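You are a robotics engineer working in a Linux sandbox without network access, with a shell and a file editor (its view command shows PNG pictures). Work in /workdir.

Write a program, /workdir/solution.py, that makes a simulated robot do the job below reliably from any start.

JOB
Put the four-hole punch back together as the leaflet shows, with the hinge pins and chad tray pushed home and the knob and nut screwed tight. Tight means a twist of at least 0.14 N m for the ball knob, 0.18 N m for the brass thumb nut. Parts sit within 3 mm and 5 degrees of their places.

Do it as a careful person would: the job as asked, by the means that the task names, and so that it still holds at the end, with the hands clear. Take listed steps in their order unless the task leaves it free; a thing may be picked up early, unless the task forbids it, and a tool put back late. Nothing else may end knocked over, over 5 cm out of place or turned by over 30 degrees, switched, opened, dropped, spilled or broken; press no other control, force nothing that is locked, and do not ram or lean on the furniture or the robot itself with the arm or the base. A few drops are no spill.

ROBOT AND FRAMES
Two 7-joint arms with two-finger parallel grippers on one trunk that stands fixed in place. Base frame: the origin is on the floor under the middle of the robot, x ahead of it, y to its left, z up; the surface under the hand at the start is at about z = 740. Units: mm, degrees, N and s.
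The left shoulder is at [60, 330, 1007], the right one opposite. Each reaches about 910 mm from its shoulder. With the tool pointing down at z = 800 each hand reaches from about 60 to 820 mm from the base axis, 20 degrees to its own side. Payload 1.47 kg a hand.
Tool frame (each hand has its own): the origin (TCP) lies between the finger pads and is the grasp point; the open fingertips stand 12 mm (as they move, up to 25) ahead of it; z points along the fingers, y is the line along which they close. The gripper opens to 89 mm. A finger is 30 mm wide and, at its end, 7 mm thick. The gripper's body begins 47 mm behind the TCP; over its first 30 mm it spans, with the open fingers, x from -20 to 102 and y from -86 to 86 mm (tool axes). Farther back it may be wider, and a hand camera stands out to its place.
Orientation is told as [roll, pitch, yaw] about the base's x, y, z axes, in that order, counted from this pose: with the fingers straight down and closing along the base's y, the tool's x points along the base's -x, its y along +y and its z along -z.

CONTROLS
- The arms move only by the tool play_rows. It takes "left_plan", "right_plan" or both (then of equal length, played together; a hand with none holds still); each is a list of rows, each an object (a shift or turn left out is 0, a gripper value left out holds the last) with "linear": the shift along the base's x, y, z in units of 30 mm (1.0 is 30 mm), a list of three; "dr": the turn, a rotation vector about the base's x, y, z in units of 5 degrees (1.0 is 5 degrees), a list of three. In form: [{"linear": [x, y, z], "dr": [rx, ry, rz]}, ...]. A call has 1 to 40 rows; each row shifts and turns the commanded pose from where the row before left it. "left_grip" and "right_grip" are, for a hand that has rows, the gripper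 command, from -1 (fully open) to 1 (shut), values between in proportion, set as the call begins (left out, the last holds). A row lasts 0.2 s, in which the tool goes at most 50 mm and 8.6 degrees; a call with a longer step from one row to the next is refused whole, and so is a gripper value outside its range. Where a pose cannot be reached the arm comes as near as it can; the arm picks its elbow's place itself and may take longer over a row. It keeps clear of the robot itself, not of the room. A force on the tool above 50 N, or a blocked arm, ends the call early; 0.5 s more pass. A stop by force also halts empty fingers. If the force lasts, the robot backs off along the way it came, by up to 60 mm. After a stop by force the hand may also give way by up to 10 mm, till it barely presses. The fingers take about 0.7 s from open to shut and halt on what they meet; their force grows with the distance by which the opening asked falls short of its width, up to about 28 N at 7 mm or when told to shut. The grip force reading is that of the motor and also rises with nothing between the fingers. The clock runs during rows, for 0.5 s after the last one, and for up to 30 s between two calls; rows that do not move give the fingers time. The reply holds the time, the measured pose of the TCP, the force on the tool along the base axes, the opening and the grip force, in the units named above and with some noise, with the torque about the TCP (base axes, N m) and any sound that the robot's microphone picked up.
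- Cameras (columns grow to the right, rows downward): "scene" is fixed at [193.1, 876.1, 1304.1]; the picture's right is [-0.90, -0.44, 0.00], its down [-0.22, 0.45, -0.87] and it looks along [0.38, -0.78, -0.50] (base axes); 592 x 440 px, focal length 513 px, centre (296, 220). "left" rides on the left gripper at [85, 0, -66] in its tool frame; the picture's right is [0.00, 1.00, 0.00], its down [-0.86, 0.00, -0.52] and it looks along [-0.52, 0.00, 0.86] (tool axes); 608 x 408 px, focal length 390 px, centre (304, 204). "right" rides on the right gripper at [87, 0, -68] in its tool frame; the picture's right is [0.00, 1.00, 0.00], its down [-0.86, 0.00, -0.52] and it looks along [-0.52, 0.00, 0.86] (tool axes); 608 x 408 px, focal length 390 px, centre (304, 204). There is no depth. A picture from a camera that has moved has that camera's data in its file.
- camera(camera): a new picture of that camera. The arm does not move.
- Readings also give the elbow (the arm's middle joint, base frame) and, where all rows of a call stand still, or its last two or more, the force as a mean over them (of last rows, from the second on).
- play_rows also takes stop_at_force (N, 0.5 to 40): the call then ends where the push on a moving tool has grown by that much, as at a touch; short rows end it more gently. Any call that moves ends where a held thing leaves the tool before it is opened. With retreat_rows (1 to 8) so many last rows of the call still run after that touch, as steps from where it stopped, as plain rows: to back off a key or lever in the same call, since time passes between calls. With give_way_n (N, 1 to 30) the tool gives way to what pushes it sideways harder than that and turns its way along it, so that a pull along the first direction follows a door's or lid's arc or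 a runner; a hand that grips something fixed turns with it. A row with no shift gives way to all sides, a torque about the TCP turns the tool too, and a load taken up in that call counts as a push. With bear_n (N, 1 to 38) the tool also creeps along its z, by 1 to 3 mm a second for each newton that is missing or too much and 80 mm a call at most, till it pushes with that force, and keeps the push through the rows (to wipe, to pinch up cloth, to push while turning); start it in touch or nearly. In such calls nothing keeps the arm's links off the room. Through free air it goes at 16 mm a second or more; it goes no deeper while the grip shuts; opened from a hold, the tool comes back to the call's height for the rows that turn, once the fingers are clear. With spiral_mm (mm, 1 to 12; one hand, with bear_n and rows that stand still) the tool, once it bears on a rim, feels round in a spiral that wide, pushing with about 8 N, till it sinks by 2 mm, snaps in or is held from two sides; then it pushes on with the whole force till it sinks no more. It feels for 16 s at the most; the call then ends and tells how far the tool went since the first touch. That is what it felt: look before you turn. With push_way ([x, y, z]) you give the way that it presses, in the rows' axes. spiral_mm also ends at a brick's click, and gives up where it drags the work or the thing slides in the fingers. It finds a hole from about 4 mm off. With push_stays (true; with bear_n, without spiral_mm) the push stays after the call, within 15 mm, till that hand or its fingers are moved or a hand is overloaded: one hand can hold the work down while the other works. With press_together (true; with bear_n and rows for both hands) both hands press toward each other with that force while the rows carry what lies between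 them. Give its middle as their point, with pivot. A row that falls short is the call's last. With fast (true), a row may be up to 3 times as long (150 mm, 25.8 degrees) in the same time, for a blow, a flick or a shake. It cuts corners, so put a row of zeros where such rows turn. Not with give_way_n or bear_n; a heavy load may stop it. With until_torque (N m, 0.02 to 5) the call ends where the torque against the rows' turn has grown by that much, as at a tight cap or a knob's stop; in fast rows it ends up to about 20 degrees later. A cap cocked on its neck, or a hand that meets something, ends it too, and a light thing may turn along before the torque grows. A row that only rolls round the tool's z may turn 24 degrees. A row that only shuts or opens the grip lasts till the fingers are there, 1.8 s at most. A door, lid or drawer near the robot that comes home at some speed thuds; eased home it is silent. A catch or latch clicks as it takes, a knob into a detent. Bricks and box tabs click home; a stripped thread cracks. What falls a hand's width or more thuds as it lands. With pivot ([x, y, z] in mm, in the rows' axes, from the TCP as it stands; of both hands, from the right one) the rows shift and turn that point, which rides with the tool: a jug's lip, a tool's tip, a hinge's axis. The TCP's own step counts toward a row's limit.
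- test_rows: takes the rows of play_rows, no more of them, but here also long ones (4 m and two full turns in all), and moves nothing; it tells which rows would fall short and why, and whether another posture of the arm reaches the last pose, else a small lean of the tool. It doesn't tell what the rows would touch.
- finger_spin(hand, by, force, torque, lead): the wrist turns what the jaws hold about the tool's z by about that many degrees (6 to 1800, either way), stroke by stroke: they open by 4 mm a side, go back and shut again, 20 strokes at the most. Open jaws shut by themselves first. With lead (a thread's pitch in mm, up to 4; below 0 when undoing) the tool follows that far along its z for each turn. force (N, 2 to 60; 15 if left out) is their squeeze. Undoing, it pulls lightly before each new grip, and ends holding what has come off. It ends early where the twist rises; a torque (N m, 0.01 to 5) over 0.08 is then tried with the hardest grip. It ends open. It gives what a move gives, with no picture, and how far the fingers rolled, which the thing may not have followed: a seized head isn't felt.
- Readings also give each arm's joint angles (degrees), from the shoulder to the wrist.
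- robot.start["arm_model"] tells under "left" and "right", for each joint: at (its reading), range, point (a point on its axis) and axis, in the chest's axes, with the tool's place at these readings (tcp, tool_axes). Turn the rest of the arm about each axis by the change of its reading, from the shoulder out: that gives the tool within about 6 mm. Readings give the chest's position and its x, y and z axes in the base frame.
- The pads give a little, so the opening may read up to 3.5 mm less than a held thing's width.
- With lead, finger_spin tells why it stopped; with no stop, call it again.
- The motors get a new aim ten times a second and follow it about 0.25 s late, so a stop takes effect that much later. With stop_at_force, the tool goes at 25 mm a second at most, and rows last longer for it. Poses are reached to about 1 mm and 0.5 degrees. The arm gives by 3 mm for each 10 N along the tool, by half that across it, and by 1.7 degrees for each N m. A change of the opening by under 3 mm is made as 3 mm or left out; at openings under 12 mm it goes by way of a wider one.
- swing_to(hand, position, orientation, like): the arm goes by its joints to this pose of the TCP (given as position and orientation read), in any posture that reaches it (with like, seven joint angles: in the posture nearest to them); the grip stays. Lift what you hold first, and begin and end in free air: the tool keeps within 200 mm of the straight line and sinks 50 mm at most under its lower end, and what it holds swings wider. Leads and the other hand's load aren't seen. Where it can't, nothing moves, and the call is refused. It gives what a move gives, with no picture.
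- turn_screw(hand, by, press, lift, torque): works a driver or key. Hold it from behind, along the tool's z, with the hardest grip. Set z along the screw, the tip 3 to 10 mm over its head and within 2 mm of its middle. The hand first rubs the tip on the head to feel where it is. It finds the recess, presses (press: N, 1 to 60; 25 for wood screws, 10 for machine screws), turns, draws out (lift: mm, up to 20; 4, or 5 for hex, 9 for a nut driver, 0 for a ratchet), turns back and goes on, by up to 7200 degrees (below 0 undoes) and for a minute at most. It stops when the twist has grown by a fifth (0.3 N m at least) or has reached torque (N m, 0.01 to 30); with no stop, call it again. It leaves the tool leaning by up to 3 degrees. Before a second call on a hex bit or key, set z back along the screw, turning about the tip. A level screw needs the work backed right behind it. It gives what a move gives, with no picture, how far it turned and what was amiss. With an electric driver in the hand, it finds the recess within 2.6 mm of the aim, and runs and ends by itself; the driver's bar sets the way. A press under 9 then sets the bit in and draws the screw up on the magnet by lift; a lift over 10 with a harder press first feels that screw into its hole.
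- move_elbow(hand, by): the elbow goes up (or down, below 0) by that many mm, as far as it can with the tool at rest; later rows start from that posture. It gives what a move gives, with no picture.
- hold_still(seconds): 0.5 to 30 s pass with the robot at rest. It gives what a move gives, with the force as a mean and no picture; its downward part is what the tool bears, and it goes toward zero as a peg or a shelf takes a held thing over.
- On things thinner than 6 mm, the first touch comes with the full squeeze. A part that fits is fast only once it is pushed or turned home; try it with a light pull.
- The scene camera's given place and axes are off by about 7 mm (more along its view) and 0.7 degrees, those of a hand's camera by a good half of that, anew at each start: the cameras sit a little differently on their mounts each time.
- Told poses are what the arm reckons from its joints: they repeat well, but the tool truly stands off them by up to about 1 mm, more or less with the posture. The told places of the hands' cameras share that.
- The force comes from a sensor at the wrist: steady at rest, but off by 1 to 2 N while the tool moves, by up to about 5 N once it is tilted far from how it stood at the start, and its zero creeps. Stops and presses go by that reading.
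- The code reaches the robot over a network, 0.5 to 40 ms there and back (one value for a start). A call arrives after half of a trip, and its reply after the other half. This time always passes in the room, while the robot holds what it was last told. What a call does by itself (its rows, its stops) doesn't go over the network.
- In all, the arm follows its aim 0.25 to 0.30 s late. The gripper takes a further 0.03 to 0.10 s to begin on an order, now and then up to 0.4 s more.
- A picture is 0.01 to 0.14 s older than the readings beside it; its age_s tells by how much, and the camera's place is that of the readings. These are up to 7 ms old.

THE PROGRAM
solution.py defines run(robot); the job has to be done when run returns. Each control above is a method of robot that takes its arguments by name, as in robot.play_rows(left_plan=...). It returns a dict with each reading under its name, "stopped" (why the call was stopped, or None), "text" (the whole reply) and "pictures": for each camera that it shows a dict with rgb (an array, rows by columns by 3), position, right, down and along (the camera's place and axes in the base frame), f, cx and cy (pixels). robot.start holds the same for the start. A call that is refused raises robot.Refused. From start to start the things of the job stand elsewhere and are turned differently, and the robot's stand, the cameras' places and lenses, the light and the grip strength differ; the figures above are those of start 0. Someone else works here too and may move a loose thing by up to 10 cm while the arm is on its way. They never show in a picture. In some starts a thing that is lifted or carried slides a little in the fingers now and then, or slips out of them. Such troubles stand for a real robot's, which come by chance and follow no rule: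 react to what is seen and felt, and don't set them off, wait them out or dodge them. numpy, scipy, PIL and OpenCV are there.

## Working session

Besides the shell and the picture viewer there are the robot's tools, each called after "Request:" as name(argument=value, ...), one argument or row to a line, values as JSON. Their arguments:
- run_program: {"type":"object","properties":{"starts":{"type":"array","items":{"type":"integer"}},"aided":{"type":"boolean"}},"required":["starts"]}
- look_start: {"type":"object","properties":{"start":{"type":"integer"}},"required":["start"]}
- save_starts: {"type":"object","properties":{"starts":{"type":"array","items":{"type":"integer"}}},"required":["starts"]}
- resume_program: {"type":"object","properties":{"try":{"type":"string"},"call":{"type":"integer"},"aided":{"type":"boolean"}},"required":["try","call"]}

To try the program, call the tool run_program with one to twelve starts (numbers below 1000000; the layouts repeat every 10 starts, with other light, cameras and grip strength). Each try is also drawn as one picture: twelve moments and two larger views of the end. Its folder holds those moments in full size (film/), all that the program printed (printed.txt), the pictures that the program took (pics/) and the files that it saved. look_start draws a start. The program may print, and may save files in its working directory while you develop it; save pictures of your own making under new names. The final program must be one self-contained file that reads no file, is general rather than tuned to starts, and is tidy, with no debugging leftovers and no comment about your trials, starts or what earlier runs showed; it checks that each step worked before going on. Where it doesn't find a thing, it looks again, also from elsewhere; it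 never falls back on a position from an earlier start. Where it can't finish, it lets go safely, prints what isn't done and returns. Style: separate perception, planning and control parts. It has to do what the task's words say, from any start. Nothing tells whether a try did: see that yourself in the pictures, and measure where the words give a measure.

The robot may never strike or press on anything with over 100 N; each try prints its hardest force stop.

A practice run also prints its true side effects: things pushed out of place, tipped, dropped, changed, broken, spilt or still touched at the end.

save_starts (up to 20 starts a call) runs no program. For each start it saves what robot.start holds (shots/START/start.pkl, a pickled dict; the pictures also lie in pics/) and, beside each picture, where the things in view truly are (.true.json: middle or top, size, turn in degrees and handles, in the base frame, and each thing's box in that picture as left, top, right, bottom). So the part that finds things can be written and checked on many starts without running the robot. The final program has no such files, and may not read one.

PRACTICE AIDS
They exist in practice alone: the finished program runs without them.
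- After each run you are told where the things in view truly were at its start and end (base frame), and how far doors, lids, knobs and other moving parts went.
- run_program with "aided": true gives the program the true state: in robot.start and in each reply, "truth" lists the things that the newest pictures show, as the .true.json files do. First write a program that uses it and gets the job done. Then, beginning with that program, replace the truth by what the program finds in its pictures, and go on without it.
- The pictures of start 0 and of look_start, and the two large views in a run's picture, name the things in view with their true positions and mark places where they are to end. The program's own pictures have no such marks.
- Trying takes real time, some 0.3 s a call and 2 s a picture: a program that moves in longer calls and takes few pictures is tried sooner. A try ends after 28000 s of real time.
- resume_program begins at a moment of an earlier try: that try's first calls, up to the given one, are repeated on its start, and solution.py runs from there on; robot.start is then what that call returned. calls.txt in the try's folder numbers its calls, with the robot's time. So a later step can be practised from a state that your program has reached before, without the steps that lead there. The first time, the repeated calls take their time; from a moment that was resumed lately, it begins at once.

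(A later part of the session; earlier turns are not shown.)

```bash
cd /workdir/dev; cat src/10_models.py src/20_vision.py
```

```text
# ======================================================================================
# Models
# ======================================================================================
# Each part's frame is upright when the part is in place, with x toward the back of the
# bed. The bed's frame lies on the table, under the middle of the row of dies.

BED_TOP = 26.0
DIES = (-120.0, -40.0, 40.0, 120.0)
DOWEL_X, COUNTERBORE = 28.0, 5.0
HEAD_HEIGHT, SPRING_LENGTH, PIN_SHANK = 26.0, 22.0, 38.3
HINGE_X, HINGE_Z = 42.0, 93.9
POST_INSIDE, POST_OUTSIDE = 140.6, 150.8
LEDGE_TOP = 79.3
STUD_X, STUD_Y, STUD_TOP = -25.0, 160.5, 54.0
BED_FRONT, SLOT_FLOOR = -50.0, 6.0
RULER = box((-50, -37), (-156, 156), (BED_TOP - 0.1, BED_TOP))
RACK_HOLES, RACK_TOP = (-66.1, -22.0, 22.0, 66.1), 25.0
STAND_DEPTH, FENCE_HEIGHT = 202.0, 180.0
BOARD = Shape([Solid(carry(frame(4.5, 0, 85.3, pitch=29.5),
                           box((0, 5), (-210, 210), (0, 300)).corners))], step=6)
TAB_END = -23.3
THREAD = 6.4  # the knob and the nut slide down their studs to this far from home
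KNOB_X, LEVER_THICK, LEVER_BORE = -108.0, 5.0, 14.0


def bed_shape():
    solids = [box((BED_FRONT, 61), (-177.1, 177.1), (3.7, BED_TOP), "purple"),
              box((42.5, 47.6), (-133.2, 133.2), (BED_TOP, 33.5), "purple"),
              box((-43.8, -6.2), (173.3, 177.1), (BED_TOP, 30.3), "purple"),
              lathe([(3, BED_TOP), (3, STUD_TOP - 1), (2, STUD_TOP)],
                    at=frame(STUD_X, STUD_Y), sides=12)]
    marks = outline([(BED_FRONT, -135, 3.7), (BED_FRONT, 135, 3.7),
                     (BED_FRONT, 135, 19.8), (BED_FRONT, -135, 19.8)], (-1, 0, 0))
    for side in (1, -1):
        inside, outside = side * POST_INSIDE, side * POST_OUTSIDE
        solids += [box((26.3, 59.4), (inside, outside), (BED_TOP, 104.5), "purple"),
                   box((44, 59.8), (side * 133.2, inside), (BED_TOP, LEDGE_TOP), "purple"),
                   box((52.4, 59.8), (side * 133.2, inside), (LEDGE_TOP, 87.3), "purple")]
        marks += rim(3.1, frame(HINGE_X, inside, HINGE_Z, roll=90 * side))
        marks += rim(3.1, frame(HINGE_X, outside, HINGE_Z, roll=-90 * side))
    for y in DIES:
        solids.append(lathe([(3.9, BED_TOP), (3.9, 41.5), (2.4, 43)],
                            at=frame(DOWEL_X, y), sides=12))
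        marks += rim(6, frame(0, y, BED_TOP)) + rim(2.9, frame(0, y, BED_TOP))
    return Shape(solids, marks, step=4)


def head_shape():
    return Shape([box((-8.8, 41.7), (-11.8, 11.8), (3, HEAD_HEIGHT), "grey"),
                  box((12.1, 41.7), (-11.8, 11.8), (0, 3))],
                 rim(6.25, frame(z=HEAD_HEIGHT)) + rim(4.1, frame(DOWEL_X, 0, HEAD_HEIGHT))
                 + rim(3.3, frame(z=3, roll=180)) + rim(4.1, frame(DOWEL_X, roll=180)))


def spring_shape():
    return Shape([lathe([(5.6, 0), (5.6, SPRING_LENGTH)], "yellow")], step=1.2)


def pin_shape():
    return Shape([lathe([(2.2, 0), (2.8, 1.2), (2.8, PIN_SHANK)], "steel", sides=16),
                  lathe([(6.9, PIN_SHANK), (6.9, 47), (6, 47.9)], "steel")], step=1.5)


def lever_shape():
    solids = [box((-49.8, 9.5), (-139.6, 139.6), (0, 4.4), "grey"),
              box((-125.1, -49.8), (-24.2, 24.2), (0, 4.4), "grey"),
              box((-37.4, -26.8), (-100, 100), (4.4, 19.6), "grey"),
              lathe([(2.8, 4.4), (2.8, 21)], at=frame(KNOB_X), sides=12)]
    marks = []
    for side in (1, -1):
        solids.append(box((-9.4, 9.4), (side * 126.7, side * 139.6), (4.4, 22.6), "grey"))
        marks += rim(3, frame(0, side * 126.7, LEVER_BORE, roll=90 * side))
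        marks += rim(3, frame(0, side * 139.6, LEVER_BORE, roll=-90 * side))
    return Shape(solids, marks, step=4)


def hinge_pin_shape():
    axis = frame(pitch=90)
    return Shape([lathe([(8.55, -20), (8.55, 0)], "red", axis, sides=8),
                  lathe([(2.9, 0), (2.9, 22), (1.6, 24)], None, axis, sides=12)], step=1.5)


def knob_shape():
    angles = np.radians(np.arange(-80, 81, 16))
    ball = zip(18.2 * np.cos(angles), 26.3 + 14.5 * np.sin(angles))
    return Shape([lathe(ball, "dark"), lathe([(9.7, 0), (9.7, 16)], "dark")])


def stop_shape():
    return Shape([box((-17.8, 17.8), (-11.8, 11.8), (0, 13.8), "yellow")],
                 rim(3.1, frame(z=13.8)) + rim(3.1, frame(roll=180)))


def nut_shape():
    return Shape([lathe([(12.3, 3), (12.3, 14.9)], "yellow"), lathe([(7, 0), (7, 3)], "yellow")],
                 rim(3.15, frame(z=14.9)) + rim(3.15, frame(roll=180)))


def tray_shape():
    return Shape([box((0, 63), (-133.7, 133.7), (0, 13.2), "dark"),
                  box((-2.5, 0), (-139.5, 139.5), (0, 17.2), "dark"),
                  box((TAB_END, -2.5), (-5.8, 5.8), (1, 21), "dark")], step=4)


def rack_shape():
    marks = [edge for y in RACK_HOLES for edge in rim(3.2, frame(0, y, RACK_TOP))]
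    return Shape([box((-19.9, 19.9), (-87.7, 87.7), (0, RACK_TOP), "yellow")], marks, step=4)


def stand_shape(slip=np.eye(4)):
    """The stand, with the leaflet's board so far off its middle."""
    return Shape([box((0, STAND_DEPTH), (-225, 225), (65, 79.5), "any"),
                  Solid(carry(slip, BOARD.corners), "any")]
                 + [box((0, STAND_DEPTH), (side * 205, side * 225), (0, 65), "any")
                    for side in (1, -1)], step=6)


class Rest:
    """A way for a shape to rest on the table, and the height at which its colour shows."""

    def __init__(self, shape, level, roll=0.0, pitch=0.0):
        turned = frame(roll=roll, pitch=pitch)
        patches = [carry(turned, solid.corners) for solid in shape.solids if solid.colour]
        middle = (np.vstack(patches).min(0) + np.vstack(patches).max(0))[:2] / 2
        self.pose = shifted(turned, [*-middle, -carry(turned, shape.corners)[:, 2].min()])
        self.patches = [Solid((patch - [*middle, 0]) * [1, 1, 0.001]) for patch in patches]
        self.level = level
        extents = [np.ptp(np.vstack(patches) @ way) for way in circle(1)]
        self.round, self.size = np.ptp(extents) < 0.5, max(extents)

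    def yaws(self, step):
        return np.arange(0, 1 if self.round else 180 if len(self.patches) == 1 else 360, step)


class Kind:
    """A sort of thing.

    rests   each as (level, roll, pitch); the usual one comes first
    grips   each as (a frame whose y is the closing line, width, depth between the pads)
    twins   the moves that leave it the same
    """

    def __init__(self, name, shape, rests, grips=(), twins=(np.eye(4),)):
        self.name, self.shape, self.grips = name, shape, grips
        self.rests = [Rest(shape, *rest) for rest in rests]
        self.twins = np.array(twins)
        self.round = len(twins) >= len(ROUND)
        self.large = bool(shape.radius > 60)


ROUND = [frame(yaw=yaw) for yaw in range(0, 360, 15)]
BED = Kind("bed", bed_shape(), [(22,)])
STAND = Kind("leaflet stand", stand_shape(), [(70,)])
RACK = Kind("rack", rack_shape(), [(18,)])
TRAY = Kind("chad tray", tray_shape(), [(9,)],
            [(frame(-16, 0, 13), 11.6, 7), (frame(30.2, 0, 8, yaw=90), 65.5, 5)])
LEVER = Kind("lever plate", lever_shape(), [(3,)], [(frame(-32.1, 0, 14, yaw=90), 12, 7)])
HEAD = Kind("punch head", head_shape(),
            [(26,), (26, 180), (23.6, 90), (23.6, -90), (50.5, 0, 90), (50.5, 0, -90)],
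            [(frame(10, 0, 16), 23.6, 9), (frame(16.4, 0, 13, yaw=90), 50.5, 8),
             (frame(16.4, 0, 13, roll=90), 25.9, 8)])
SPRING = Kind("return spring", spring_shape(), [(11,), (5.6, 0, 90)],
              [(frame(z=18), 11.4, 7), (frame(z=11, roll=90), SPRING_LENGTH, 4)],
              ROUND + [frame(z=SPRING_LENGTH, pitch=180) @ twin for twin in ROUND])
PIN = Kind("punch pin", pin_shape(), [(47.5,), (8, 0, 83.7)],
           [(frame(z=43), 13.8, 7), (frame(z=22), 5.6, 3), (frame(z=24, roll=90), 47.9, 3)], ROUND)
HINGE_PIN = Kind("hinge pin", hinge_pin_shape(), [(8,), (14, 0, -90)],
                 [(frame(-13), 15.8, 5.5), (frame(2, yaw=90), 44, 4)],
                 [frame(roll=roll) for roll in range(0, 360, 45)])
KNOB = Kind("ball knob", knob_shape(), [(26,), (14.5, 180), (18, 0, 75)],
            [(frame(z=26.3), 36.3, 10)], ROUND)
STOP = Kind("paper stop", stop_shape(), [(8,), (13, 90), (19, 0, 90)],
            [(frame(z=9, yaw=90), 35.6, 5), (frame(z=10), 23.6, 5)], ROUND[::12])
NUT = Kind("thumb nut", nut_shape(), [(10,), (7, 180), (14, 0, 90)],
           [(frame(z=9.5), 24.6, 6), (frame(z=6.5), 24.6, 6)], ROUND)
LARGE_KINDS = (BED, STAND, TRAY, LEVER, RACK)
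SMALL_KINDS = (KNOB, HEAD, STOP, NUT, HINGE_PIN, SPRING, PIN)


class Seat:
    """A part's place, on the bed or on the part in another seat, and how deep it goes in."""

    def __init__(self, name, kind, place, depth, way=(0, 0, -1), base=None):
        self.name, self.kind, self.place, self.depth = name, kind, place, depth
        self.way, self.base = np.array(way, float), base
        self.thread = THREAD if kind in (KNOB, NUT) else 0.0


def leaflet():
    """The seats, in the order in which the leaflet fills them."""
    spring_foot = HEAD_HEIGHT - COUNTERBORE
    heads = [Seat(f"{HEAD.name} {number}", HEAD, frame(0, y, BED_TOP), 17)
             for number, y in enumerate(DIES, 1)]
    seats = heads + [Seat(f"{kind.name} {number}", kind, frame(z=z), depth, base=head.name)
                     for kind, z, depth in (
                         (SPRING, spring_foot, COUNTERBORE),
                         (PIN, spring_foot + SPRING_LENGTH - PIN_SHANK, PIN_SHANK))
                     for number, head in enumerate(heads, 1)]
    seats.append(Seat(LEVER.name, LEVER, frame(HINGE_X, 0, HINGE_Z - LEVER_BORE), 25))
    seats += [Seat(f"{name} hinge pin", HINGE_PIN,
                   frame(HINGE_X, side * POST_OUTSIDE, HINGE_Z + 0.5, yaw=-90 * side), 24,
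                   (0, -side, 0))
              for name, side in (("right", -1), ("left", 1))]
    return seats + [Seat(KNOB.name, KNOB, frame(KNOB_X, 0, LEVER_THICK), 17, base=LEVER.name),
                    Seat(STOP.name, STOP, frame(STUD_X, STUD_Y, BED_TOP), STUD_TOP - BED_TOP),
                    Seat(NUT.name, NUT, frame(STUD_X, STUD_Y, BED_TOP + 14), 14),
                    Seat(TRAY.name, TRAY, frame(BED_FRONT, 0, SLOT_FLOOR), 63, (1, 0, 0))]


# The things on which a dropped part may come to lie, and how high.
DECKS = {BED: BED_TOP, LEVER: 4.4, TRAY: 2.0, RACK: RACK_TOP}

# For parts that carry others: the pivot about which they have play, and how much they have.
PLAY = {HEAD: (frame(DOWEL_X), (0.2, 0.2, 0.05, 0, 0, 3)),
        LEVER: (frame(z=LEVER_BORE), (0.4, 1, 0.2, 0, 2, 0.1))}


def fingertip(opening):
    """How far the fingertips stand ahead of the TCP; they swing on 55 mm links."""
    return np.sqrt(55.0 ** 2 - (opening / 2 - 8.9) ** 2) - 30.04


@lru_cache(maxsize=None)
def jaws(opening):
    """The solids of both fingers and their links, in the tool's frame."""
    tip, solids = fingertip(opening), []
    swing = np.arcsin((opening / 2 - 8.9) / 55) + np.radians(20.3)
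    knee_y, knee_z = 35 + 59 * np.sin(swing), 59 * np.cos(swing) - 90.7
    for side in (1, -1):
        def slab(half_width, corners):
            return Solid([(x, side * (opening / 2 + y), tip + z)
                          for x in (-half_width, half_width) for y, z in corners])
        knee = (knee_y - opening / 2, knee_z - tip)
        solids += [slab(16, [(0, 0), (6.5, 0), (6.5, -40), (0, -40)]),
                   slab(9, [(6, -6), (11, -6), (13, -10), (13, -40), (6, -40)]),
                   slab(15, [(0, -40), (14, -40), (17, -46), (12, -60), (0, -60)]),
                   slab(10, [(14, -40), (31, -57), knee, (10, -75)])]
    return solids


def fingertips_shape(opening):
    """The plates, pads and ribs of both fingers, as the hand's camera sees them."""
    tip, solids = np.sqrt(57.7 ** 2 - (opening / 2 - 8.3) ** 2) - 34.3, []
    for side in (1, -1):
        for half_width, ys, short in ((15.6, (0, 2), 0), (15.7, (2, 7), 0.9), (7.6, (7, 14), 9.8)):
            solids.append(box((-half_width, half_width), side * (opening / 2 + np.array(ys)),
                              (tip - 37.7, tip - short), "dark"))
    return Shape(solids)


HAND = Shape([Solid([(x * w, y * d, z) for w, d, z in ((26, 53, -44), (37, 55, -150))
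                     for x in (-1, 1) for y in (-1, 1)]),
              Solid([(x, y, z) for x, z in ((77, -77), (101, -63), (114, -85), (37, -128))
                     for y in (-15, 15)]),
              box((-57, -28), (-20, 20), (-118, -81)),
              lathe([(45, -150), (50, -300)], sides=8)], step=8)


@lru_cache(maxsize=None)
def fingers(opening):
    return Shape(jaws(opening), step=4)


# ======================================================================================
# Perception: pictures and the fitting of shapes
# ======================================================================================

USUAL_TABLE = 740.0
DRAB = {"grey", "steel", "dark"}  # colours that are easily taken for one another
COARSE_TO_FINE = (16, 10, 6, 4, 3, 2)  # how far to look for edges, in pixels


class Camera:
    """A hand camera: where it is told to sit on the tool, and the correction to that."""

    def __init__(self, picture, tool):
        self.mount = inverse(tool) @ self.told_pose(picture)
        self.correction = np.eye(4)
        self.table_tones = None

    @staticmethod
    def told_pose(picture):
        pose = frame(*picture["position"])
        axes = np.array([picture["right"], picture["down"], picture["along"]], float).T
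        pose[:3, :3] = Rotation.from_matrix(axes).as_matrix()
        return pose


def sample(image, pixels):
    """The image's values at pixel positions (an array of two or three dimensions)."""
    grid = np.ascontiguousarray(pixels, np.float32).reshape(len(pixels), -1, 2)
    values = cv2.remap(image, grid, None, cv2.INTER_LINEAR, borderMode=cv2.BORDER_REPLICATE)
    return values.reshape(pixels.shape[:-1] + image.shape[2:])


def disc(radius):
    size = 2 * int(round(radius)) + 1
    return cv2.getStructuringElement(cv2.MORPH_ELLIPSE, (size, size))


class View:
    """One picture of a hand camera."""

    def __init__(self, picture, camera, opening):
        self.rgb = np.asarray(picture["rgb"])
        self.camera, self.opening = camera, opening
        self.told = camera.told_pose(picture)
        self.tool = self.told @ inverse(camera.mount)
        self.focal = picture["f"]
        self.middle = np.array([picture["cx"], picture["cy"]]) - 0.5
        self.edge_maps, self.wiped = {}, np.zeros(self.rgb.shape[:2], np.uint8)

    @property
    def pose(self):
        return self.told @ self.camera.correction

    @property
    def eye(self):
        return self.pose[:3, 3]

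    def project(self, points):
        local = carry(inverse(self.pose), points)
        return local[..., :2] / np.maximum(local[..., 2:], 5.0) * self.focal + self.middle

    def on_level(self, pixels, z):
        """Where the rays through the pixels meet the level z."""
        flat = (np.asarray(pixels, float) - self.middle) / self.focal
        rays = np.concatenate([flat, np.ones_like(flat[..., :1])], -1) @ self.pose[:3, :3].T
        return self.eye + rays * (z - self.eye[2]) / np.minimum(rays[..., 2:], -1e-3)

    def scale(self, point):
        """Pixels per mm at that point."""
        return self.focal / max(carry(inverse(self.pose), point)[2], 30.0)

    def cover(self, solids, pose):
        """A mask of the pixels that the solids cover."""
        mask = np.zeros(self.rgb.shape[:2], np.uint8)
        for solid in solids:
            corners = carry(pose, solid.corners)
            if ((corners - self.eye) @ self.pose[:3, 2]).max() > 5:
                pixels = np.round(self.project(corners) * 8).astype(np.int32)
                cv2.fillConvexPoly(mask, cv2.convexHull(pixels), 1, shift=3)
        return mask

    def shows(self, pixels):
        """Which pixel positions lie in the picture and not on the fingers."""
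        return sample(self.clear, pixels) > 0 if len(pixels) else np.zeros(0, bool)

    def learn_table(self):
        """Takes the table's colour, for this camera, from the strip in front of the robot."""
        pixels = self.project(grid(400, 8) * [0.25, 1, 0] + [400, 0, USUAL_TABLE])
        self.camera.table_tones = np.median(sample(self.tones, pixels[self.shows(pixels)]), 0)

    @cached_property
    def clear(self):
        mask = 1 - cv2.dilate(self.cover(jaws(round(self.opening)), self.tool), disc(3))
        mask[:3], mask[-3:], mask[:, :3], mask[:, -3:] = 0, 0, 0, 0
        return mask

    @cached_property
    def channels(self):
        """Brightness and two colour differences, scaled to a common exposure."""
        rgb = self.rgb.astype(np.float32)
        r, g, b = cv2.split(rgb * np.float32(130 / max(np.percentile(rgb[::4, ::4], 75), 50)))
        return cv2.merge([(r + g + b) / 3, 0.7 * (r - b), 0.9 * (g - (r + b) / 2)])

    @cached_property
    def tones(self):
        """Lightness, warmth and magenta cast, as logarithms."""
        r, g, b = cv2.split(np.log(cv2.GaussianBlur(self.rgb.astype(np.float32), (0, 0), 1) + 6))
        return cv2.merge([(r + g + b) / 3, r - b, (r + b) / 2 - g])

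    @cached_property
    def colours(self):
        """For each colour, a mask from 0 to 1. Colours are judged against the table's."""
        light, warm, magenta = cv2.split(self.tones - self.camera.table_tones)
        purple = (magenta > 0.2) & (warm < 0.15)
        red = (warm > 0.45) & (magenta > 0.12)
        yellow = (warm > 0.45) & ~red
        plain = ~(purple | red | yellow)
        dark = plain & ((light < -1.2) | (light < -0.55) & (warm > 0.05))
        grey = np.maximum(plain * np.clip((warm - 0.08) / 0.08, 0, 1), dark)
        glare = (self.rgb[..., :2].min(2) > 0.93 * self.rgb.max()) & (light > 0.3)
        busy = np.uint8(cv2.morphologyEx(light, cv2.MORPH_GRADIENT, disc(1)) > 0.12)
        steel = np.maximum(grey, plain * cv2.morphologyEx(busy, cv2.MORPH_CLOSE, disc(2)))
        masks = {"purple": purple, "red": red, "yellow": np.maximum(yellow, 0.5 * glare),
                 "dark": dark, "grey": grey, "steel": steel, "any": np.maximum(grey, ~plain)}
        return {name: mask.astype(np.float32) for name, mask in masks.items()}

    @cached_property
    def coils(self):
        """Yellowness with the gaps between a spring's coils closed."""
        r, g, b = cv2.split(cv2.GaussianBlur(self.rgb.astype(np.float32), (0, 0), 0.7))
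        yellow = np.clip(((r + g) / 2 - b) / (r + g + b + 30) * 300, 0, 25) * 3
        return cv2.morphologyEx(yellow, cv2.MORPH_CLOSE, disc(7))[..., None]

    @cached_property
    def blurred_coils(self):
        return cv2.GaussianBlur(self.coils, (0, 0), 2)

    @cached_property
    def matte(self):
        """The channels without the narrow streaks of glare that lie on polished steel."""
        light, warm, green = cv2.split(self.channels)
        return cv2.merge([cv2.morphologyEx(light, cv2.MORPH_OPEN, disc(3)), 2 * warm, green])

    def directions(self, image):
        """The edge directions in the image of that name, less the edges that were wiped."""
        if image not in self.edge_maps:
            found = edge_directions(getattr(self, image))
            self.edge_maps[image] = found * (1 - self.wiped[..., None])
        return self.edge_maps[image]


def edge_directions(image):
    """Edge directions as doubled-angle vectors, near unit length on any clear edge."""
    smooth = cv2.GaussianBlur(image, (0, 0), 0.8)
    gx = np.atleast_3d(cv2.Sobel(smooth, cv2.CV_32F, 1, 0, scale=1 / 8))
    gy = np.atleast_3d(cv2.Sobel(smooth, cv2.CV_32F, 0, 1, scale=1 / 8))
    xx, yy, xy = (cv2.GaussianBlur((a * b).sum(2), (0, 0), 0.7)
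                  for a, b in ((gx, gx), (gy, gy), (gx, gy)))
    energy = xx + yy
    norm = 0.5 * energy + 0.5 * cv2.dilate(energy, disc(2)) + 3 * np.median(energy) + 3
    return cv2.merge([(xx - yy) / norm, 2 * xy / norm])


def visible_edges(shape, pose, view, others=(), masked=True):
    """The shape's edge points that the view shows, their pixels and their pixel normals."""
    eye = carry(inverse(pose), view.eye)
    chosen = np.flatnonzero(shape.facing(eye))
    points = carry(pose, shape.points[chosen])
    pixels = view.project(points)
    inside = ((pixels > 3) & (pixels < np.array(view.rgb.shape[1::-1]) - 4)).all(1)
    keep = inside & view.shows(pixels) if masked else inside
    chosen, points, pixels = chosen[keep], points[keep], pixels[keep]
    keep = ~shape.hides(shape.points[chosen], eye, -0.15)
    for other in others:
        back = inverse(other.pose)
        keep[keep] = ~other.shape.hides(carry(back, points[keep]), carry(back, view.eye), -0.1)
    along = view.project(points + shape.tangents[chosen] @ pose[:3, :3].T * 0.1) - pixels
    normals = unit(along)[:, ::-1] * [1, -1]
    return shape.points[chosen[keep]], pixels[keep], normals[keep]


def doubled(normals):
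    return np.stack([normals[:, 0] ** 2 - normals[:, 1] ** 2, 2 * normals.prod(1)], 1)


def nearest_edges(image, pixels, normals, reach):
    """Looks along each normal for an image edge; gives its offset and a weight for it."""
    offsets = np.arange(-reach - 1.5, reach + 1.51, 0.5)
    lines = pixels[:, None] + offsets[:, None] * normals[:, None]
    sideways = normals[:, None, ::-1] * [1, -1]
    profile = sum(sample(image, lines + k * sideways) for k in (-2, -1, 0, 1, 2)) / 5
    slope = np.linalg.norm(profile[:, 3:] - profile[:, :-3], axis=2) / 1.5
    before, here, after = slope[:, :-2], slope[:, 1:-1], slope[:, 2:]
    places = offsets[1:-4] + 0.75
    peaks = (here >= before) & (here > after)
    best = np.argmax(peaks * np.sqrt(here) * np.exp(-0.7 * (places / reach) ** 2), axis=1)
    rows = np.arange(len(pixels))
    a, b, c = before[rows, best], here[rows, best], after[rows, best]
    fine = np.clip(0.25 * (c - a) / np.maximum(2 * b - a - c, 1e-6), -0.25, 0.25)
    return places[best] + fine, peaks[rows, best] * b ** 2 / (b ** 2 + 25)


class Matches:
    """Edge points of a shape, paired with the edges found next to them in one view.

    Over a long reach, and for a spring, only the outline of the shape's colour is used.
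    """

    def __init__(self, shape, pose, view, reach, others=(), masked=True):
        points, pixels, normals = visible_edges(shape, pose, view, others, masked)
        image = view.matte if shape is PIN.shape else view.channels
        if len(pixels) and (reach > 5 or shape is SPRING.shape):
            cover = view.cover(shape.coloured, pose)
            outer = sample(cover, pixels + 2 * normals) != sample(cover, pixels - 2 * normals)
            points, pixels, normals = points[outer], pixels[outer], normals[outer]
            image = view.coils if reach <= 5 else 60 * view.colours[shape.colour][..., None]
        self.view, self.points, self.normals = view, points, normals
        self.targets, self.weights = pixels, np.zeros(0)
        if len(pixels):
            offsets, self.weights = nearest_edges(image, pixels, normals, reach)
            self.targets = pixels + offsets[:, None] * normals

    def errors(self, pose):
        pixels = self.view.project(carry(pose, self.points))
        return ((pixels - self.targets) * self.normals).sum(1)


def solve(errors, weights, start, spread, tolerance):
    """Robust least squares over values that are expected within `spread` of zero."""
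    values, spread = np.array(start, float), np.asarray(spread, float)
    free = np.flatnonzero(spread > 0)
    base = errors(values)
    nudges = np.eye(len(values))[free] * 1e-3
    slopes = np.stack([(errors(values + nudge) - base) / 1e-3 for nudge in nudges], 1)
    stiffness, step = 1 / spread[free] ** 2, np.zeros(len(free))
    for _ in range(6):
        trust = weights / (1 + ((base + slopes @ step) / tolerance) ** 2) ** 2
        step = -np.linalg.solve(slopes.T @ (slopes * trust[:, None]) + np.diag(stiffness),
                                slopes.T @ (trust * base) + stiffness * values[free])
    values[free] += step
    return values


def fit(shape, pose, views, spread, others=(), axes=None, reaches=(4, 3, 2, 1.5)):
    """Moves the pose onto the edges in the views.

    `spread` tells how far it may be off in shift and turn, about `axes` (by default
    the base's axes, set in the shape's middle).
    """
    axes = frame(*carry(pose, shape.centre)) if axes is None else axes
    local, values = inverse(axes) @ pose, np.zeros(6)
    for reach in reaches:
        matches = [Matches(shape, pose, view, reach, others) for view in views]
        values = solve(
            lambda v: np.concatenate([m.errors(axes @ frame(*v) @ local) for m in matches]),
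            np.concatenate([m.weights for m in matches]), values, spread, 0.7 * reach)
        pose = axes @ frame(*values) @ local
    return pose


def calibrate(views, shape, pose):
    """Corrects the cameras' mounts from views of one thing and of the fingers.

    Gives the thing's pose.
    """
    cameras = list({view.camera: None for view in views})
    tips = [fingertips_shape(view.opening) for view in views]
    spread = [10, 10, 10, 0, 0, 5] + [3, 3, 6, 0.5, 0.5, 0.5] * len(cameras)
    first_view = len(spread)
    spread += [0.25] * 3 * len(views)

    def poses(values):
        for camera, correction in zip(cameras, values[6:first_view].reshape(-1, 6)):
            camera.correction = frame(*correction)
        thing = pose @ frame(*values[:6])
        return ([shifted(thing, play) for play in values[first_view:].reshape(-1, 3)]
                + [view.tool for view in views])

    values = np.zeros(len(spread))
    for reach in (40, 28, 18, 12, 8, 6, 4, 3, 2, 1.5):
        matches = [Matches(shape, at, view, reach) for view, at in zip(views, poses(values))]
        matches += [Matches(t, v.tool, v, reach + 1, masked=False) for t, v in zip(tips, views)]
        weights = [m.weights * (1 if i < len(views) else 0.1) for i, m in enumerate(matches)]
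        values = solve(lambda v: np.concatenate([m.errors(at) for m, at in zip(matches, poses(v))]),
                       np.concatenate(weights), values, spread, 0.7 * reach)
    poses(values)
    return pose @ frame(*values[:6])


def edge_scores(shape, pose, views, shifts, others=(), masked=True, most=120):
    """For each shift of the pose, how well the shape's edges agree with the views, to 1."""
    total, count = np.zeros(len(shifts)), 0
    for view in views:
        points, _, normals = visible_edges(shape, pose, view, others, masked)
        if len(points):
            stride = 1 + len(points) // most
            pixels = view.project(carry(pose, points[::stride]) + shifts[:, None])
            coiled = shape is SPRING.shape and view.scale(pose[:3, 3]) > 1.8
            image = "blurred_coils" if coiled else "matte" if shape is PIN.shape else "channels"
            agreement = sample(view.directions(image), pixels) * doubled(normals[::stride])
            total += agreement.sum(2).mean(1) * len(points)
            count += len(points)
    return total / (count + 8)


def edge_score(shape, pose, views, others=(), masked=True):
    return float(edge_scores(shape, pose, views, np.zeros((1, 3)), others, masked, 400)[0])


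def search(shape, poses, views, shifts, others):
    """Tries each pose with each shift; gives the best score and its pose."""
    scores = np.array([edge_scores(shape, pose, views, shifts, others) for pose in poses])
    i, j = np.unravel_index(scores.argmax(), scores.shape)
    return scores[i, j], shifted(poses[i], shifts[j])


def grid(radius, step, axes=(0, 1)):
    """Shifts that fill a circle (or a ball) across the given axes."""
    line = np.arange(-int(radius / step), int(radius / step) + 1) * step
    shifts = np.zeros((len(line) ** len(axes), 3))
    shifts[:, axes] = np.stack(np.meshgrid(*[line] * len(axes)), -1).reshape(len(shifts), -1)
    return shifts[np.linalg.norm(shifts, axis=1) <= radius]
```

```bash
cd /workdir/dev; cat src/25_scene.py
```

```text
# ======================================================================================
# Perception: the things on the table
# ======================================================================================

class Thing:
    """A part or an obstacle. A loose one has a rest, a fitted one the name of its seat."""

    def __init__(self, kind, pose, rest=None):
        self.kind, self.shape, self.pose, self.rest = kind, kind.shape, pose, rest
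        self.seat = None
        self.score = 0.0

    @property
    def centre(self):
        return carry(self.pose, self.shape.centre)

    @property
    def spot(self):
        """The level frame on the table under the middle of a loose thing's footprint."""
        return self.pose @ inverse(self.rest.pose)

    @property
    def evidence(self):
        """By how much its edges show better than they do by chance. A pin's are faint."""
        return self.score - (0.22 if self.kind is PIN else 0.35)

    def lookalikes(self):
        """The other poses, each with its rest, that give much the same footprint."""
        return [(self.spot @ frame(yaw=yaw) @ rest.pose, rest) for rest in self.kind.rests
                for yaw in ((0,) if rest.round else (0, 180))
                if abs(rest.size - self.rest.size) < 2 and (yaw or rest is not self.rest)
                and self.kind not in (SPRING, STOP)]

    def take_nearest_rest(self):
        """Gives a tilted thing the rest that it is nearest to."""
        self.pose, self.rest = max(itertools.product(self.pose @ self.kind.twins, self.kind.rests),
                                   key=lambda pair: pair[0][2, :3] @ pair[1].pose[2, :3])

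    def gap_to(self, other, limit):
        return gap_between(self.shape, self.pose, other.shape, other.pose, limit)

    def shown(self, view):
        """The share of it that lies in the view."""
        return view.shows(view.project(carry(self.pose, self.shape.points[::7]))).mean()


def obstacle(shape, pose):
    return Thing(Kind("obstacle", shape, []), pose)


class Chart:
    """Views laid over one another on level planes, less what known things cover."""

    def __init__(self, views, table, centre, half_size):
        self.views, self.table = views, table
        self.corner, self.extent = centre[:2] - half_size, 2 * np.ones(2) * half_size
        self.unexplained = [view.clear.astype(np.float32) for view in views]

    def explain(self, thing):
        for view, mask in zip(self.views, self.unexplained):
            mask *= 1 - cv2.dilate(view.cover(thing.shape.solids, thing.pose), disc(3))

    def covers(self, thing):
        """Whether the thing lies within the chart, and two views show it well."""
        inside = np.abs((thing.centre[:2] - self.corner) / self.extent - 0.5).max() < 0.42
        shares = [thing.shown(view) for view in self.views]
        return inside and sum(share > (0.5 if thing.kind.large else 0.9) for share in shares) > 1

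    def layer(self, colour, level, cell, quorum=1):
        """For each cell, the share of the views that show the colour, and whether any sees it."""
        size = (self.extent / cell).astype(int)
        total = np.zeros((size[1], size[0], 2), np.float32)
        for view, mask in zip(self.views, self.unexplained):
            pixels = np.float32(view.middle + [[0, 0], [90, 0], [90, 90], [0, 90]])
            cells = (view.on_level(pixels, self.table + level)[:, :2] - self.corner) / cell
            total += cv2.warpPerspective(cv2.merge([view.colours[colour] * mask, mask]),
                                         cv2.getPerspectiveTransform(pixels, np.float32(cells)),
                                         tuple(size))
        return total[..., 0] / np.maximum(total[..., 1], quorum), total[..., 1] > 0.9

    def candidates(self, kind, least):
        """(score, thing) wherever the footprint of one of the kind's rests fits."""
        cell, step, strictness = (4.0, 5, 4) if kind.large else (1.5, 15, 1)
        facing = kind in (BED, STAND)  # their fronts are toward the robot
        for rest in kind.rests:
            shown = self.layer(kind.shape.colour, rest.level, cell)[0] ** strictness
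            x, y, width, height = cv2.boundingRect(np.uint8(shown > least))
            if not width:
                continue
            yaws = np.arange(-90, 90, step) if facing else rest.yaws(step)
            scores = np.array([cv2.filter2D(shown[y:y + height, x:x + width], -1,
                                            stencil(rest, yaw, cell),
                                            borderType=cv2.BORDER_CONSTANT) for yaw in yaws])
            best = scores.max(0)
            for j, i in np.argwhere((best > least) & (best == cv2.dilate(best, disc(6)))):
                spot = frame(*self.corner + cell * np.array([x + i, y + j]), self.table,
                             yaw=yaws[scores[:, j, i].argmax()])
                yield best[j, i], Thing(kind, spot @ rest.pose, rest)
                if not rest.round and not facing:
                    yield best[j, i], Thing(kind, spot @ frame(yaw=180) @ rest.pose, rest)

    def odd_spots(self, levels, rise=0, cell=2.0):
        """(density, point) where the views agree on unexplained edges at one of the levels."""
        layers = [self.layer("odd", level, cell, quorum=2)[0] ** 3 for level in levels]
        layers = np.array([cv2.GaussianBlur(layer, (0, 0), 8 / cell) for layer in layers])
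        best = layers.max(0)
        return [(best[j, i], np.r_[self.corner + cell * np.array([i, j]),
                                   self.table + levels[layers[:, j, i].argmax()] + rise])
                for j, i in np.argwhere((best > 0.01) & (best == cv2.dilate(best, disc(6))))]

    def agreement(self, thing):
        """The shares of its footprint, and of a band around the thing, that show its colour."""
        top = shifted(thing.spot, thing.rest.level * UP)
        shown, area = np.zeros(2), np.ones(2)
        for view, mask in zip(self.views, self.unexplained):
            if thing.shown(view):
                gap = cv2.distanceTransform(1 - view.cover(thing.shape.solids, thing.pose),
                                            cv2.DIST_L2, 3) / view.scale(thing.centre)
                for k, where in enumerate((view.cover(thing.rest.patches, top) > 0,
                                           (gap > 3) & (gap < 7))):
                    shown[k] += view.colours[thing.shape.colour][where] @ mask[where]
                    area[k] += mask[where].sum()
        return shown / area

    def suggests(self, thing):
        fill, spill = self.agreement(thing)
        return fill > 0.45 and fill - spill > 0.4

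    def misses(self, thing):
        """Whether the views show the thing's spot, but not the thing."""
        top = carry(thing.spot, [thing.rest.level * UP])
        if not thing.kind.large and not any(sample(mask, view.project(top))[0] > 0.9 for
                                            view, mask in zip(self.views, self.unexplained)):
            return False
        fill, spill = self.agreement(thing)
        return fill - spill < (0.72 if thing.kind.large else 0.3)


@lru_cache(maxsize=None)
def stencil(rest, yaw, cell):
    """A kernel that gives the mean inside a footprint less the mean around it."""
    half = int(max(np.linalg.norm(p.corners, axis=1).max() for p in rest.patches) / cell) + 5
    inside = np.zeros((8 * half + 4, 8 * half + 4), np.uint8)
    for patch in rest.patches:
        corners = (carry(frame(yaw=yaw), patch.corners)[:, :2] / cell + half) * 4 + 1.5
        cv2.fillConvexPoly(inside, cv2.convexHull(corners.round().astype(np.int32)), 1)
    gap = cv2.distanceTransform(1 - inside, cv2.DIST_L2, 3)
    around = (gap > 4) & (gap < 14)
    kernel = inside / inside.sum() - around / around.sum()
    return np.float32(kernel.reshape(2 * half + 1, 4, -1, 4).sum((1, 3)))


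def mark_oddities(view, things, colour):
    """Wipes the things' edges from the view, and marks where other edges and the colour show."""
    tinted = view.colours[colour].copy()
    for thing in things:
        _, pixels, normals = visible_edges(thing.shape, thing.pose, view)
        along = normals[:, ::-1] * [1, -1] * 2 * view.scale(thing.centre)
        strokes = np.stack([pixels - along, pixels + along], 1).round().astype(np.int32)
        cv2.polylines(view.wiped, list(strokes), False, 1, 3)
        if thing.kind is BED:
            view.wiped |= view.cover([RULER], thing.pose)
        if thing.shape.colour in (colour, "any") or {thing.shape.colour, colour} <= DRAB:
            tinted *= 1 - cv2.dilate(view.cover(thing.shape.solids, thing.pose), disc(3))
    view.edge_maps.clear()
    edges = np.uint8(np.linalg.norm(view.directions("channels"), axis=2) > 0.7) & view.clear
    edges &= 1 - cv2.dilate(view.wiped, disc(3))
    view.colours["odd"] = (cv2.dilate(edges, disc(3)) + tinted * (1 - view.wiped)) / 2


def spot_bed(views, table):
    """The rough pose of the bed, or None."""
    found = list(Chart(views, table, np.array([550, 0]), np.array([350, 700])).candidates(BED, 0.3))
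    return max(found, key=first)[1].pose if found else None


class Scene:
    """What is known of the table and of the things on it."""

    def __init__(self, bed):
        self.bed, self.table = bed, bed.pose[2, 3]
        self.things = [bed]
        self.table_outline, self.fences = None, []
        self.mirages = []  # where a part seemed to be in the present step, but was not got
        self.wall = bed.pose @ frame(STAND_DEPTH)  # a cautious guess, till the table is mapped

    def loose(self, kind):
        return [thing for thing in self.things if thing.kind is kind and thing.rest]

    def missing(self, kinds=SMALL_KINDS):
        """Those of the kinds of which fewer things are known than there are."""
        known, needed = ([each.kind for each in group] for group in (self.things, leaflet()))
        return [kind for kind in kinds if known.count(kind) < max(needed.count(kind), 1)]

    def near(self, thing, margin=80):
        return [other for other in self.things if other is not thing
                and np.linalg.norm(other.centre - thing.centre)
                < other.shape.radius + thing.shape.radius + margin]

    def move_bed(self, pose):
        change = pose @ inverse(self.bed.pose)
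        for thing in self.things:
            if thing.seat or thing is self.bed:
                thing.pose = change @ thing.pose

    def follow_bed(self, views):
        """Finds the bed anew, if the views show it better somewhere else."""
        self.bed.score = edge_score(BED.shape, self.bed.pose, views, self.near(self.bed))
        doubted = self.bed.evidence < 0.05 and max(map(self.bed.shown, views), default=0) > 0.5
        rough = spot_bed(views, self.table) if doubted else None
        if rough is not None:
            pose = fit(BED.shape, rough, views, (5, 5, 0, 0, 0, 8), reaches=COARSE_TO_FINE)
            score = edge_score(BED.shape, pose, views)
            if score > max(self.bed.score + 0.1, 0.35):
                self.move_bed(pose)
                self.bed.score = score

    def fitted(self, seat_name):
        """The part in that seat, or None."""
        return next((thing for thing in self.things if thing.seat == seat_name), None)

    def pose_of(self, seat):
        return (self.fitted(seat.base) if seat.base else self.bed).pose @ seat.place

    def put_in(self, thing, seat, left_out=0):
        thing.pose = shifted(self.pose_of(seat), -left_out * self.bed.pose[:3, :3] @ seat.way)
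        thing.seat, thing.rest = seat.name, None
        self.things.append(thing)

    def settle(self, thing, views, radius=4):
        """Fits a thing that rests on the table to the views that show it best, and scores it."""
        views = [view for view in views if thing.shown(view) > (0.12 if thing.kind.large else 0.6)]
        views.sort(key=lambda view: -thing.shown(view) * view.scale(thing.centre))
        views, others = views[:8 if thing.kind.large else 4], self.near(thing)
        spread = (5, 5, 0, 0, 0, 0 if thing.rest.round else 8)
        if views and thing.kind.large:
            pose = fit(thing.shape, thing.pose, views, spread, others, reaches=COARSE_TO_FINE)
            slides = np.vstack([np.outer(np.arange(-90, 90), pose[:3, k]) for k in (0, 1)])
            pose = search(thing.shape, [pose], views, slides, others)[1]
            thing.pose = fit(thing.shape, pose, views, spread, others)
        elif views:
            poses = [thing.spot @ frame(yaw=turn) @ thing.rest.pose
                     for turn in ((0,) if thing.rest.round else range(-12, 13, 4))]
            pose = search(thing.shape, poses, views, grid(radius, 0.8), others)[1]
            thing.pose = fit(thing.shape, pose, views, spread, others, reaches=(3, 2, 1.5))
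        thing.score = edge_score(thing.shape, thing.pose, views, others)

    def fit_board(self, stand, views):
        """Finds where the leaflet's board stands on its stand, and settles the two together."""
        poses = [stand.pose @ frame(yaw=yaw) for yaw in np.arange(-4, 4.1, 0.5)]
        pose = search(BOARD, poses, views, grid(30, 1), ())[1]
        pose = fit(BOARD, pose, views, (3, 3, 0, 0, 0, 2))
        for _ in range(2):
            stand.shape = stand_shape(inverse(stand.pose) @ pose)
            self.settle(stand, views)

    def standoff(self, thing):
        """The gap to the nearest other thing; below zero if they overlap. The tray is hollow."""
        return min([5] + [max(thing.gap_to(other, 5), 0 if other.kind is TRAY else -5)
                          for other in self.near(thing)])

    def has_room(self, thing):
        """Whether a small part can be where it seems to be."""
        refuted = sum(np.linalg.norm(thing.centre - point) < 15 for point in self.mirages)
        return refuted < 2 and self.standoff(thing) > -3

    def dismiss(self, thing):
        """Forgets a part that could not be taken, and takes note of the place."""
        self.things.remove(thing)
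        self.mirages.append(thing.centre)

    def merit(self, chart, thing):
        """Settles the thing, and tells how well the views bear it out; 0 if they don't."""
        self.settle(thing, chart.views)
        if thing.kind is STAND:
            self.fit_board(thing, chart.views)
        fill, spill = chart.agreement(thing)
        plausible = thing.evidence > 0 and fill > 0.45 and (
            thing.kind.large or (spill < 0.06 + thing.score ** 3 and self.has_room(thing)))
        usual = thing.rest is thing.kind.rests[0]
        return plausible * (thing.score + 0.5 * fill - spill + 0.02 * usual)

    def admit(self, chart, rivals):
        """Takes in the best of several readings of one patch, if the views bear it out."""
        merits = [self.merit(chart, thing) for thing in rivals]
        if max(merits, default=0) > 0:
            self.things.append(rivals[np.argmax(merits)])
            chart.explain(self.things[-1])

    def confirms(self, thing, view):
        """Fits a loose thing to a close view; tells if it is there, and lies as was thought."""
        chart = Chart([view], self.table, thing.centre, 0)
        for other in self.near(thing):
            chart.explain(other)
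        self.settle(thing, [view], radius=8)
        if thing.evidence < -0.04 or (thing.evidence < 0.15 and chart.misses(thing)):
            self.dismiss(thing)
            return False
        best = thought = thing.score + 0.03, thing.pose, thing.rest
        for thing.pose, thing.rest in thing.lookalikes():
            self.settle(thing, [view])
            best = max(best, (thing.score, thing.pose, thing.rest), key=first)
        thing.score, thing.pose, thing.rest = best
        return best is thought

    def fit_load(self, load, held, pinch, view):
        """The pose of a held part in the tool's frame. From then on the view leaves it out."""
        shape, load.pose = load.shape, view.tool @ held
        others = self.near(load) + [obstacle(fingers(round(view.opening) + 2), view.tool)]
        clear, view.clear = view.clear, np.ones_like(view.clear)
        pads = view.tool @ pinch
        pose = fit(shape, load.pose, [view], (0.1, 0.3, 0.6, 0.1, 0.2, 0.1), others, pads)
        slides, options = np.outer(np.arange(-12, 5, 0.6), UP), []
        for pitch in range(-60, 61, 3):
            swung = pads @ frame(pitch=pitch) @ inverse(pads) @ pose
            score, slid = search(shape, [swung], [view], slides, others)
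            doubt = (0.1 + max(abs(pitch) - 20, 0) / 300) * (2 if load.kind is SPRING else 1)
            options.append((score - doubt, doubt, slid))
        _, doubt, slid = max(options, key=first)
        slid = fit(shape, slid, [view], (0.3, 0.3, 1, 0.1, 2, 0.1), others, pads, (3, 2, 1.5))
        gain = edge_score(shape, slid, [view], others) - edge_score(shape, pose, [view], others)
        load.pose = slid if gain > doubt else pose
        load.score = edge_score(shape, load.pose, [view], others)
        view.clear = clear * (1 - cv2.dilate(view.cover(shape.solids, load.pose), disc(4)))
        return inverse(view.tool) @ load.pose

    def refit(self, seat, views):
        """Fits the bed, and the part that carries the seat, to close views of the seat."""
        self.move_bed(fit(BED.shape, self.bed.pose, views, (1, 1, 1, 0, 0, 0.2),
                          self.near(self.bed), frame(*self.pose_of(seat)[:3, 3])))
        self.bed.score = edge_score(BED.shape, self.bed.pose, views[-1:], self.near(self.bed))
        if seat.base:
            base = self.fitted(seat.base)
            pivot, play = PLAY[base.kind]
            base.pose = fit(base.shape, base.pose, views, play, self.near(base), base.pose @ pivot)

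    def shortfall(self, seat, views):
        """How far the views show the seat's part to stand out, and how clearly they show it."""
        part, way = self.fitted(seat.name), self.bed.pose[:3, :3] @ seat.way
        across = grid(1.2, 0.8, tuple(np.flatnonzero(seat.way == 0))) @ self.bed.pose[:3, :3].T
        shifts = np.vstack([across - out * way for out in np.arange(-1, seat.depth + 3, 0.5)])
        home = self.pose_of(seat)
        score, pose = search(part.shape, [home], views, shifts, self.near(part))
        return (home - pose)[:3, 3] @ way, score

    def shows_fitted(self, seat, view, proud, least):
        """Whether the view shows the part in its seat, standing out by about so much at most.

        A punch pin is grey on grey, so it is known by the top of its spring being hidden.
        """
        if seat.kind is not PIN:
            out, score = self.shortfall(seat, [view])
            return out < proud + 3.1 and score > least
        spring = self.fitted(seat.name.replace(PIN.name, SPRING.name))
        coils = cv2.erode(view.cover(spring.shape.solids, spring.pose), disc(2)) & view.clear
        cap = view.cover(PIN.shape.solids[1:], self.pose_of(seat))
        hidden, bare = (view.colours["yellow"][coils & part > 0] for part in (cap, 1 - cap))
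        return min(hidden.size, bare.size) > 20 and bare.mean() - hidden.mean() > 0.4

    def update(self, views, centre, half_size):
        """Forgets what the views show to be gone, and takes in what is new round the centre."""
        chart = Chart(views, self.table, centre, half_size)
        doubted = [thing for thing in self.things if thing.rest and thing.kind not in (BED, STAND)
                   and chart.covers(thing)]
        self.things = [thing for thing in self.things if thing not in doubted]
        for thing in self.things:
            chart.explain(thing)
        for thing in sorted(doubted, key=lambda thing: -thing.shape.radius):
            self.settle(thing, views, radius=8)
            if not chart.misses(thing):
                self.admit(chart, [thing])
        first_time = self.table_outline is None
        if first_time:
            self.outline_table(Chart(views, self.table, centre, half_size + 150))
        for kind in self.missing(LARGE_KINDS):
            self.admit(chart, [thing for _, thing in self.candidates(chart, [kind], 0.35)[-8:]])
            if kind.grips and not first_time:
                self.look_for_perched(kind, views, centre, half_size + 40)
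        if first_time:
            self.fence_off(Chart(views, self.table, centre, half_size + 150))
        self.admit_small(chart, SMALL_KINDS, 0.5)
        self.admit_small(chart, self.missing(), 0.35)

    def candidates(self, chart, kinds, least):
        """(score, thing) for what may lie on the table, by its colour; the likeliest last."""
        return sorted(((score, thing) for kind in kinds
                       for score, thing in chart.candidates(kind, least)
                       if self.in_the_open(thing.spot[None, :3, 3], 6)), key=first)

    def admit_small(self, chart, kinds, least):
        found = self.candidates(chart, kinds, least)
        while found:
            best, leader = found[-1]
            group = [c for c in found if distance(c[1].spot, leader.spot) < 22]
            found = [c for c in found if c not in group]
            self.admit(chart, [thing for score, thing in group
                               if score > best - 0.2 and chart.suggests(thing)])

    def look_for_perched(self, kind, views, centre, half_size):
        """Looks if a large part has come down aslant on other things, rather than flat."""
        flat, found = self.loose(kind), []
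        self.things = [thing for thing in self.things if thing not in flat]
        for rise in (10, 45, 80):
            chart = Chart(views, self.table + rise, centre, half_size)
            for stand in self.loose(STAND):
                chart.explain(stand)
            for _, thing in sorted(chart.candidates(kind, 0.15), key=first)[-4:]:
                self.fit_freely(thing, views, (32, 24, 20, *COARSE_TO_FINE))
                self.fit_freely(thing, views, (5, 4, 3, 2))
                found.append(thing)
        best = max(found, key=lambda thing: thing.score, default=None)
        least = max([0.1] + [thing.evidence + 0.04 for thing in flat])
        self.things += [best] if best and best.evidence > least else flat

    def fit_freely(self, thing, views, reaches):
        thing.pose = fit(thing.shape, thing.pose, views, (10, 10, 10, 8, 8, 8), reaches=reaches)
        thing.score = edge_score(thing.shape, thing.pose, views, self.near(thing, 30))

    def odd_chart(self, kind, views, centre, half_size):
        """A chart of what known things don't account for, and might be a part of that kind."""
        chart = Chart(views, self.table, centre, half_size)
        for thing in self.things:
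            if thing.kind not in DECKS and not thing.seat:
                chart.explain(thing)
        for view in views:
            mark_oddities(view, self.things, kind.shape.colour)
        return chart

    def leads(self, spots, least):
        """The points of those odd spots that lie over the table, the likeliest first."""
        return [point for density, point in sorted(spots, key=first, reverse=True)
                if density > least and self.in_the_open(point[None], 6)]

    def look_for_lying(self, kind, chart):
        """Looks for a small part by its edges, flat on the table or on a deck."""
        spots, guesses = chart.odd_spots([8], -8), []
        for deck in self.things:
            if deck.kind in DECKS:
                level = deck.pose[2, 3] + DECKS[deck.kind] - self.table
                spots += [(density, point) for density, point in chart.odd_spots([level + 8], -8)
                          if deck.shape.gap(carry(inverse(deck.pose), [point]), 6) < 6]
        for point, rest in itertools.product(self.leads(spots, 0.02)[:10], kind.rests):
            poses = [frame(*point, yaw=yaw) @ rest.pose
                     for yaw in range(0, 1 if rest.round else 360, 12)]
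            others = self.near(Thing(kind, poses[0]), 30)
            pose = search(kind.shape, poses, chart.views, grid(18, 1.1), others)[1]
            guesses.append(Thing(kind, pose, rest))
            self.settle(guesses[-1], chart.views)
        return self.admit_best(guesses, chart)

    def look_for_leaning(self, kind, chart, point):
        """Looks for a small part by its edges, turned any way, close to a point."""
        shifts, guesses = grid(16, 2.4, (0, 1, 2)), []
        poses = [frame(*point, *angles) @ frame(*-kind.shape.corners.mean(0))
                 for angles in Rotation.random(700, 0).as_euler("xyz", degrees=True)]
        rough = [search(kind.shape, [pose], chart.views, shifts, ()) for pose in poses]
        for _, pose in sorted(rough, key=first)[-25:]:
            guesses.append(Thing(kind, pose))
            self.fit_freely(guesses[-1], chart.views, (5, 5, 4, 3, 2, 1.5))
            guesses[-1].take_nearest_rest()
        return self.admit_best(guesses, chart)

    def admit_best(self, guesses, chart):
        """Takes in the clearest guess that is in sight and touches something; tells if it did."""
        for thing in sorted(guesses, key=lambda thing: -thing.score):
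            height = carry(thing.pose, thing.shape.corners)[:, 2].min() - self.table
            if (thing.evidence > 0.08 and -3 < min(height, self.standoff(thing)) < 4
                    and self.has_room(thing) and chart.covers(thing)):
                self.things.append(thing)
                return True
        return False

    def outline_table(self, chart, cell=4.0):
        shown, seen = chart.layer("any", 0, cell)
        bare = cv2.morphologyEx(np.uint8(seen & (shown < 0.8)), cv2.MORPH_OPEN, disc(4))
        self.table_outline = np.float32(cv2.convexHull(cv2.findNonZero(bare)) * cell + chart.corner)

    def fence_off(self, chart, cell=4.0):
        """Takes note of the wall behind the table, and of bulky things on it that aren't known."""
        for thing in self.things:
            chart.explain(thing)
        taken = np.uint8(chart.layer("any", 0, cell)[0] > 0.8)
        hull = np.int32((self.table_outline - chart.corner) / cell + 0.5)
        taken &= cv2.fillConvexPoly(np.zeros_like(taken), hull, 1)
        bulky = cv2.morphologyEx(taken, cv2.MORPH_OPEN, disc(5))
        bulky = cv2.dilate(bulky, disc(3)) & taken
        for contour in cv2.findContours(bulky, cv2.RETR_EXTERNAL, cv2.CHAIN_APPROX_SIMPLE)[0]:
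            if cv2.contourArea(contour) > 50:
                corners = cv2.convexHull(contour)[:, 0] * cell + chart.corner
                fence = Solid([(x, y, z) for x, y in corners for z in (0, FENCE_HEIGHT)])
                self.fences.append(obstacle(Shape([fence], step=8), frame(z=self.table)))
        self.things += self.fences
        stands = self.loose(STAND)
        front = stands[0].pose if stands else self.bed.pose
        depth = ((self.table_outline[:, 0] - front[:2, 3]) @ front[:2, 0]).max()
        self.wall = front @ frame(min(depth, STAND_DEPTH + 5) if stands else depth - 40)

    def screens(self, point, eye):
        """From how many of four places round the eye the leaflet's stand hides the point."""
        return sum(stand.shape.hides(carry(inverse(stand.pose), [point]), place, 0)[0]
                   for stand in self.loose(STAND)
                   for place in carry(inverse(stand.pose), eye) + circle(70, sides=4))

    def wall_gap(self, shape, pose):
        """How far the shape stays from the wall that rises behind the table."""
        return -carry(inverse(self.wall) @ pose, shape.corners)[:, 0].max()

    def in_the_open(self, points, margin):
        """Whether the points lie that far from the table's edge and from the fences."""
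        return (all(cv2.pointPolygonTest(self.table_outline, (x, y), True) > margin
                    for x, y in points[:, :2])
                and all(fence.shape.gap(points * [1, 1, 0], margin) >= margin
                        for fence in self.fences))
```

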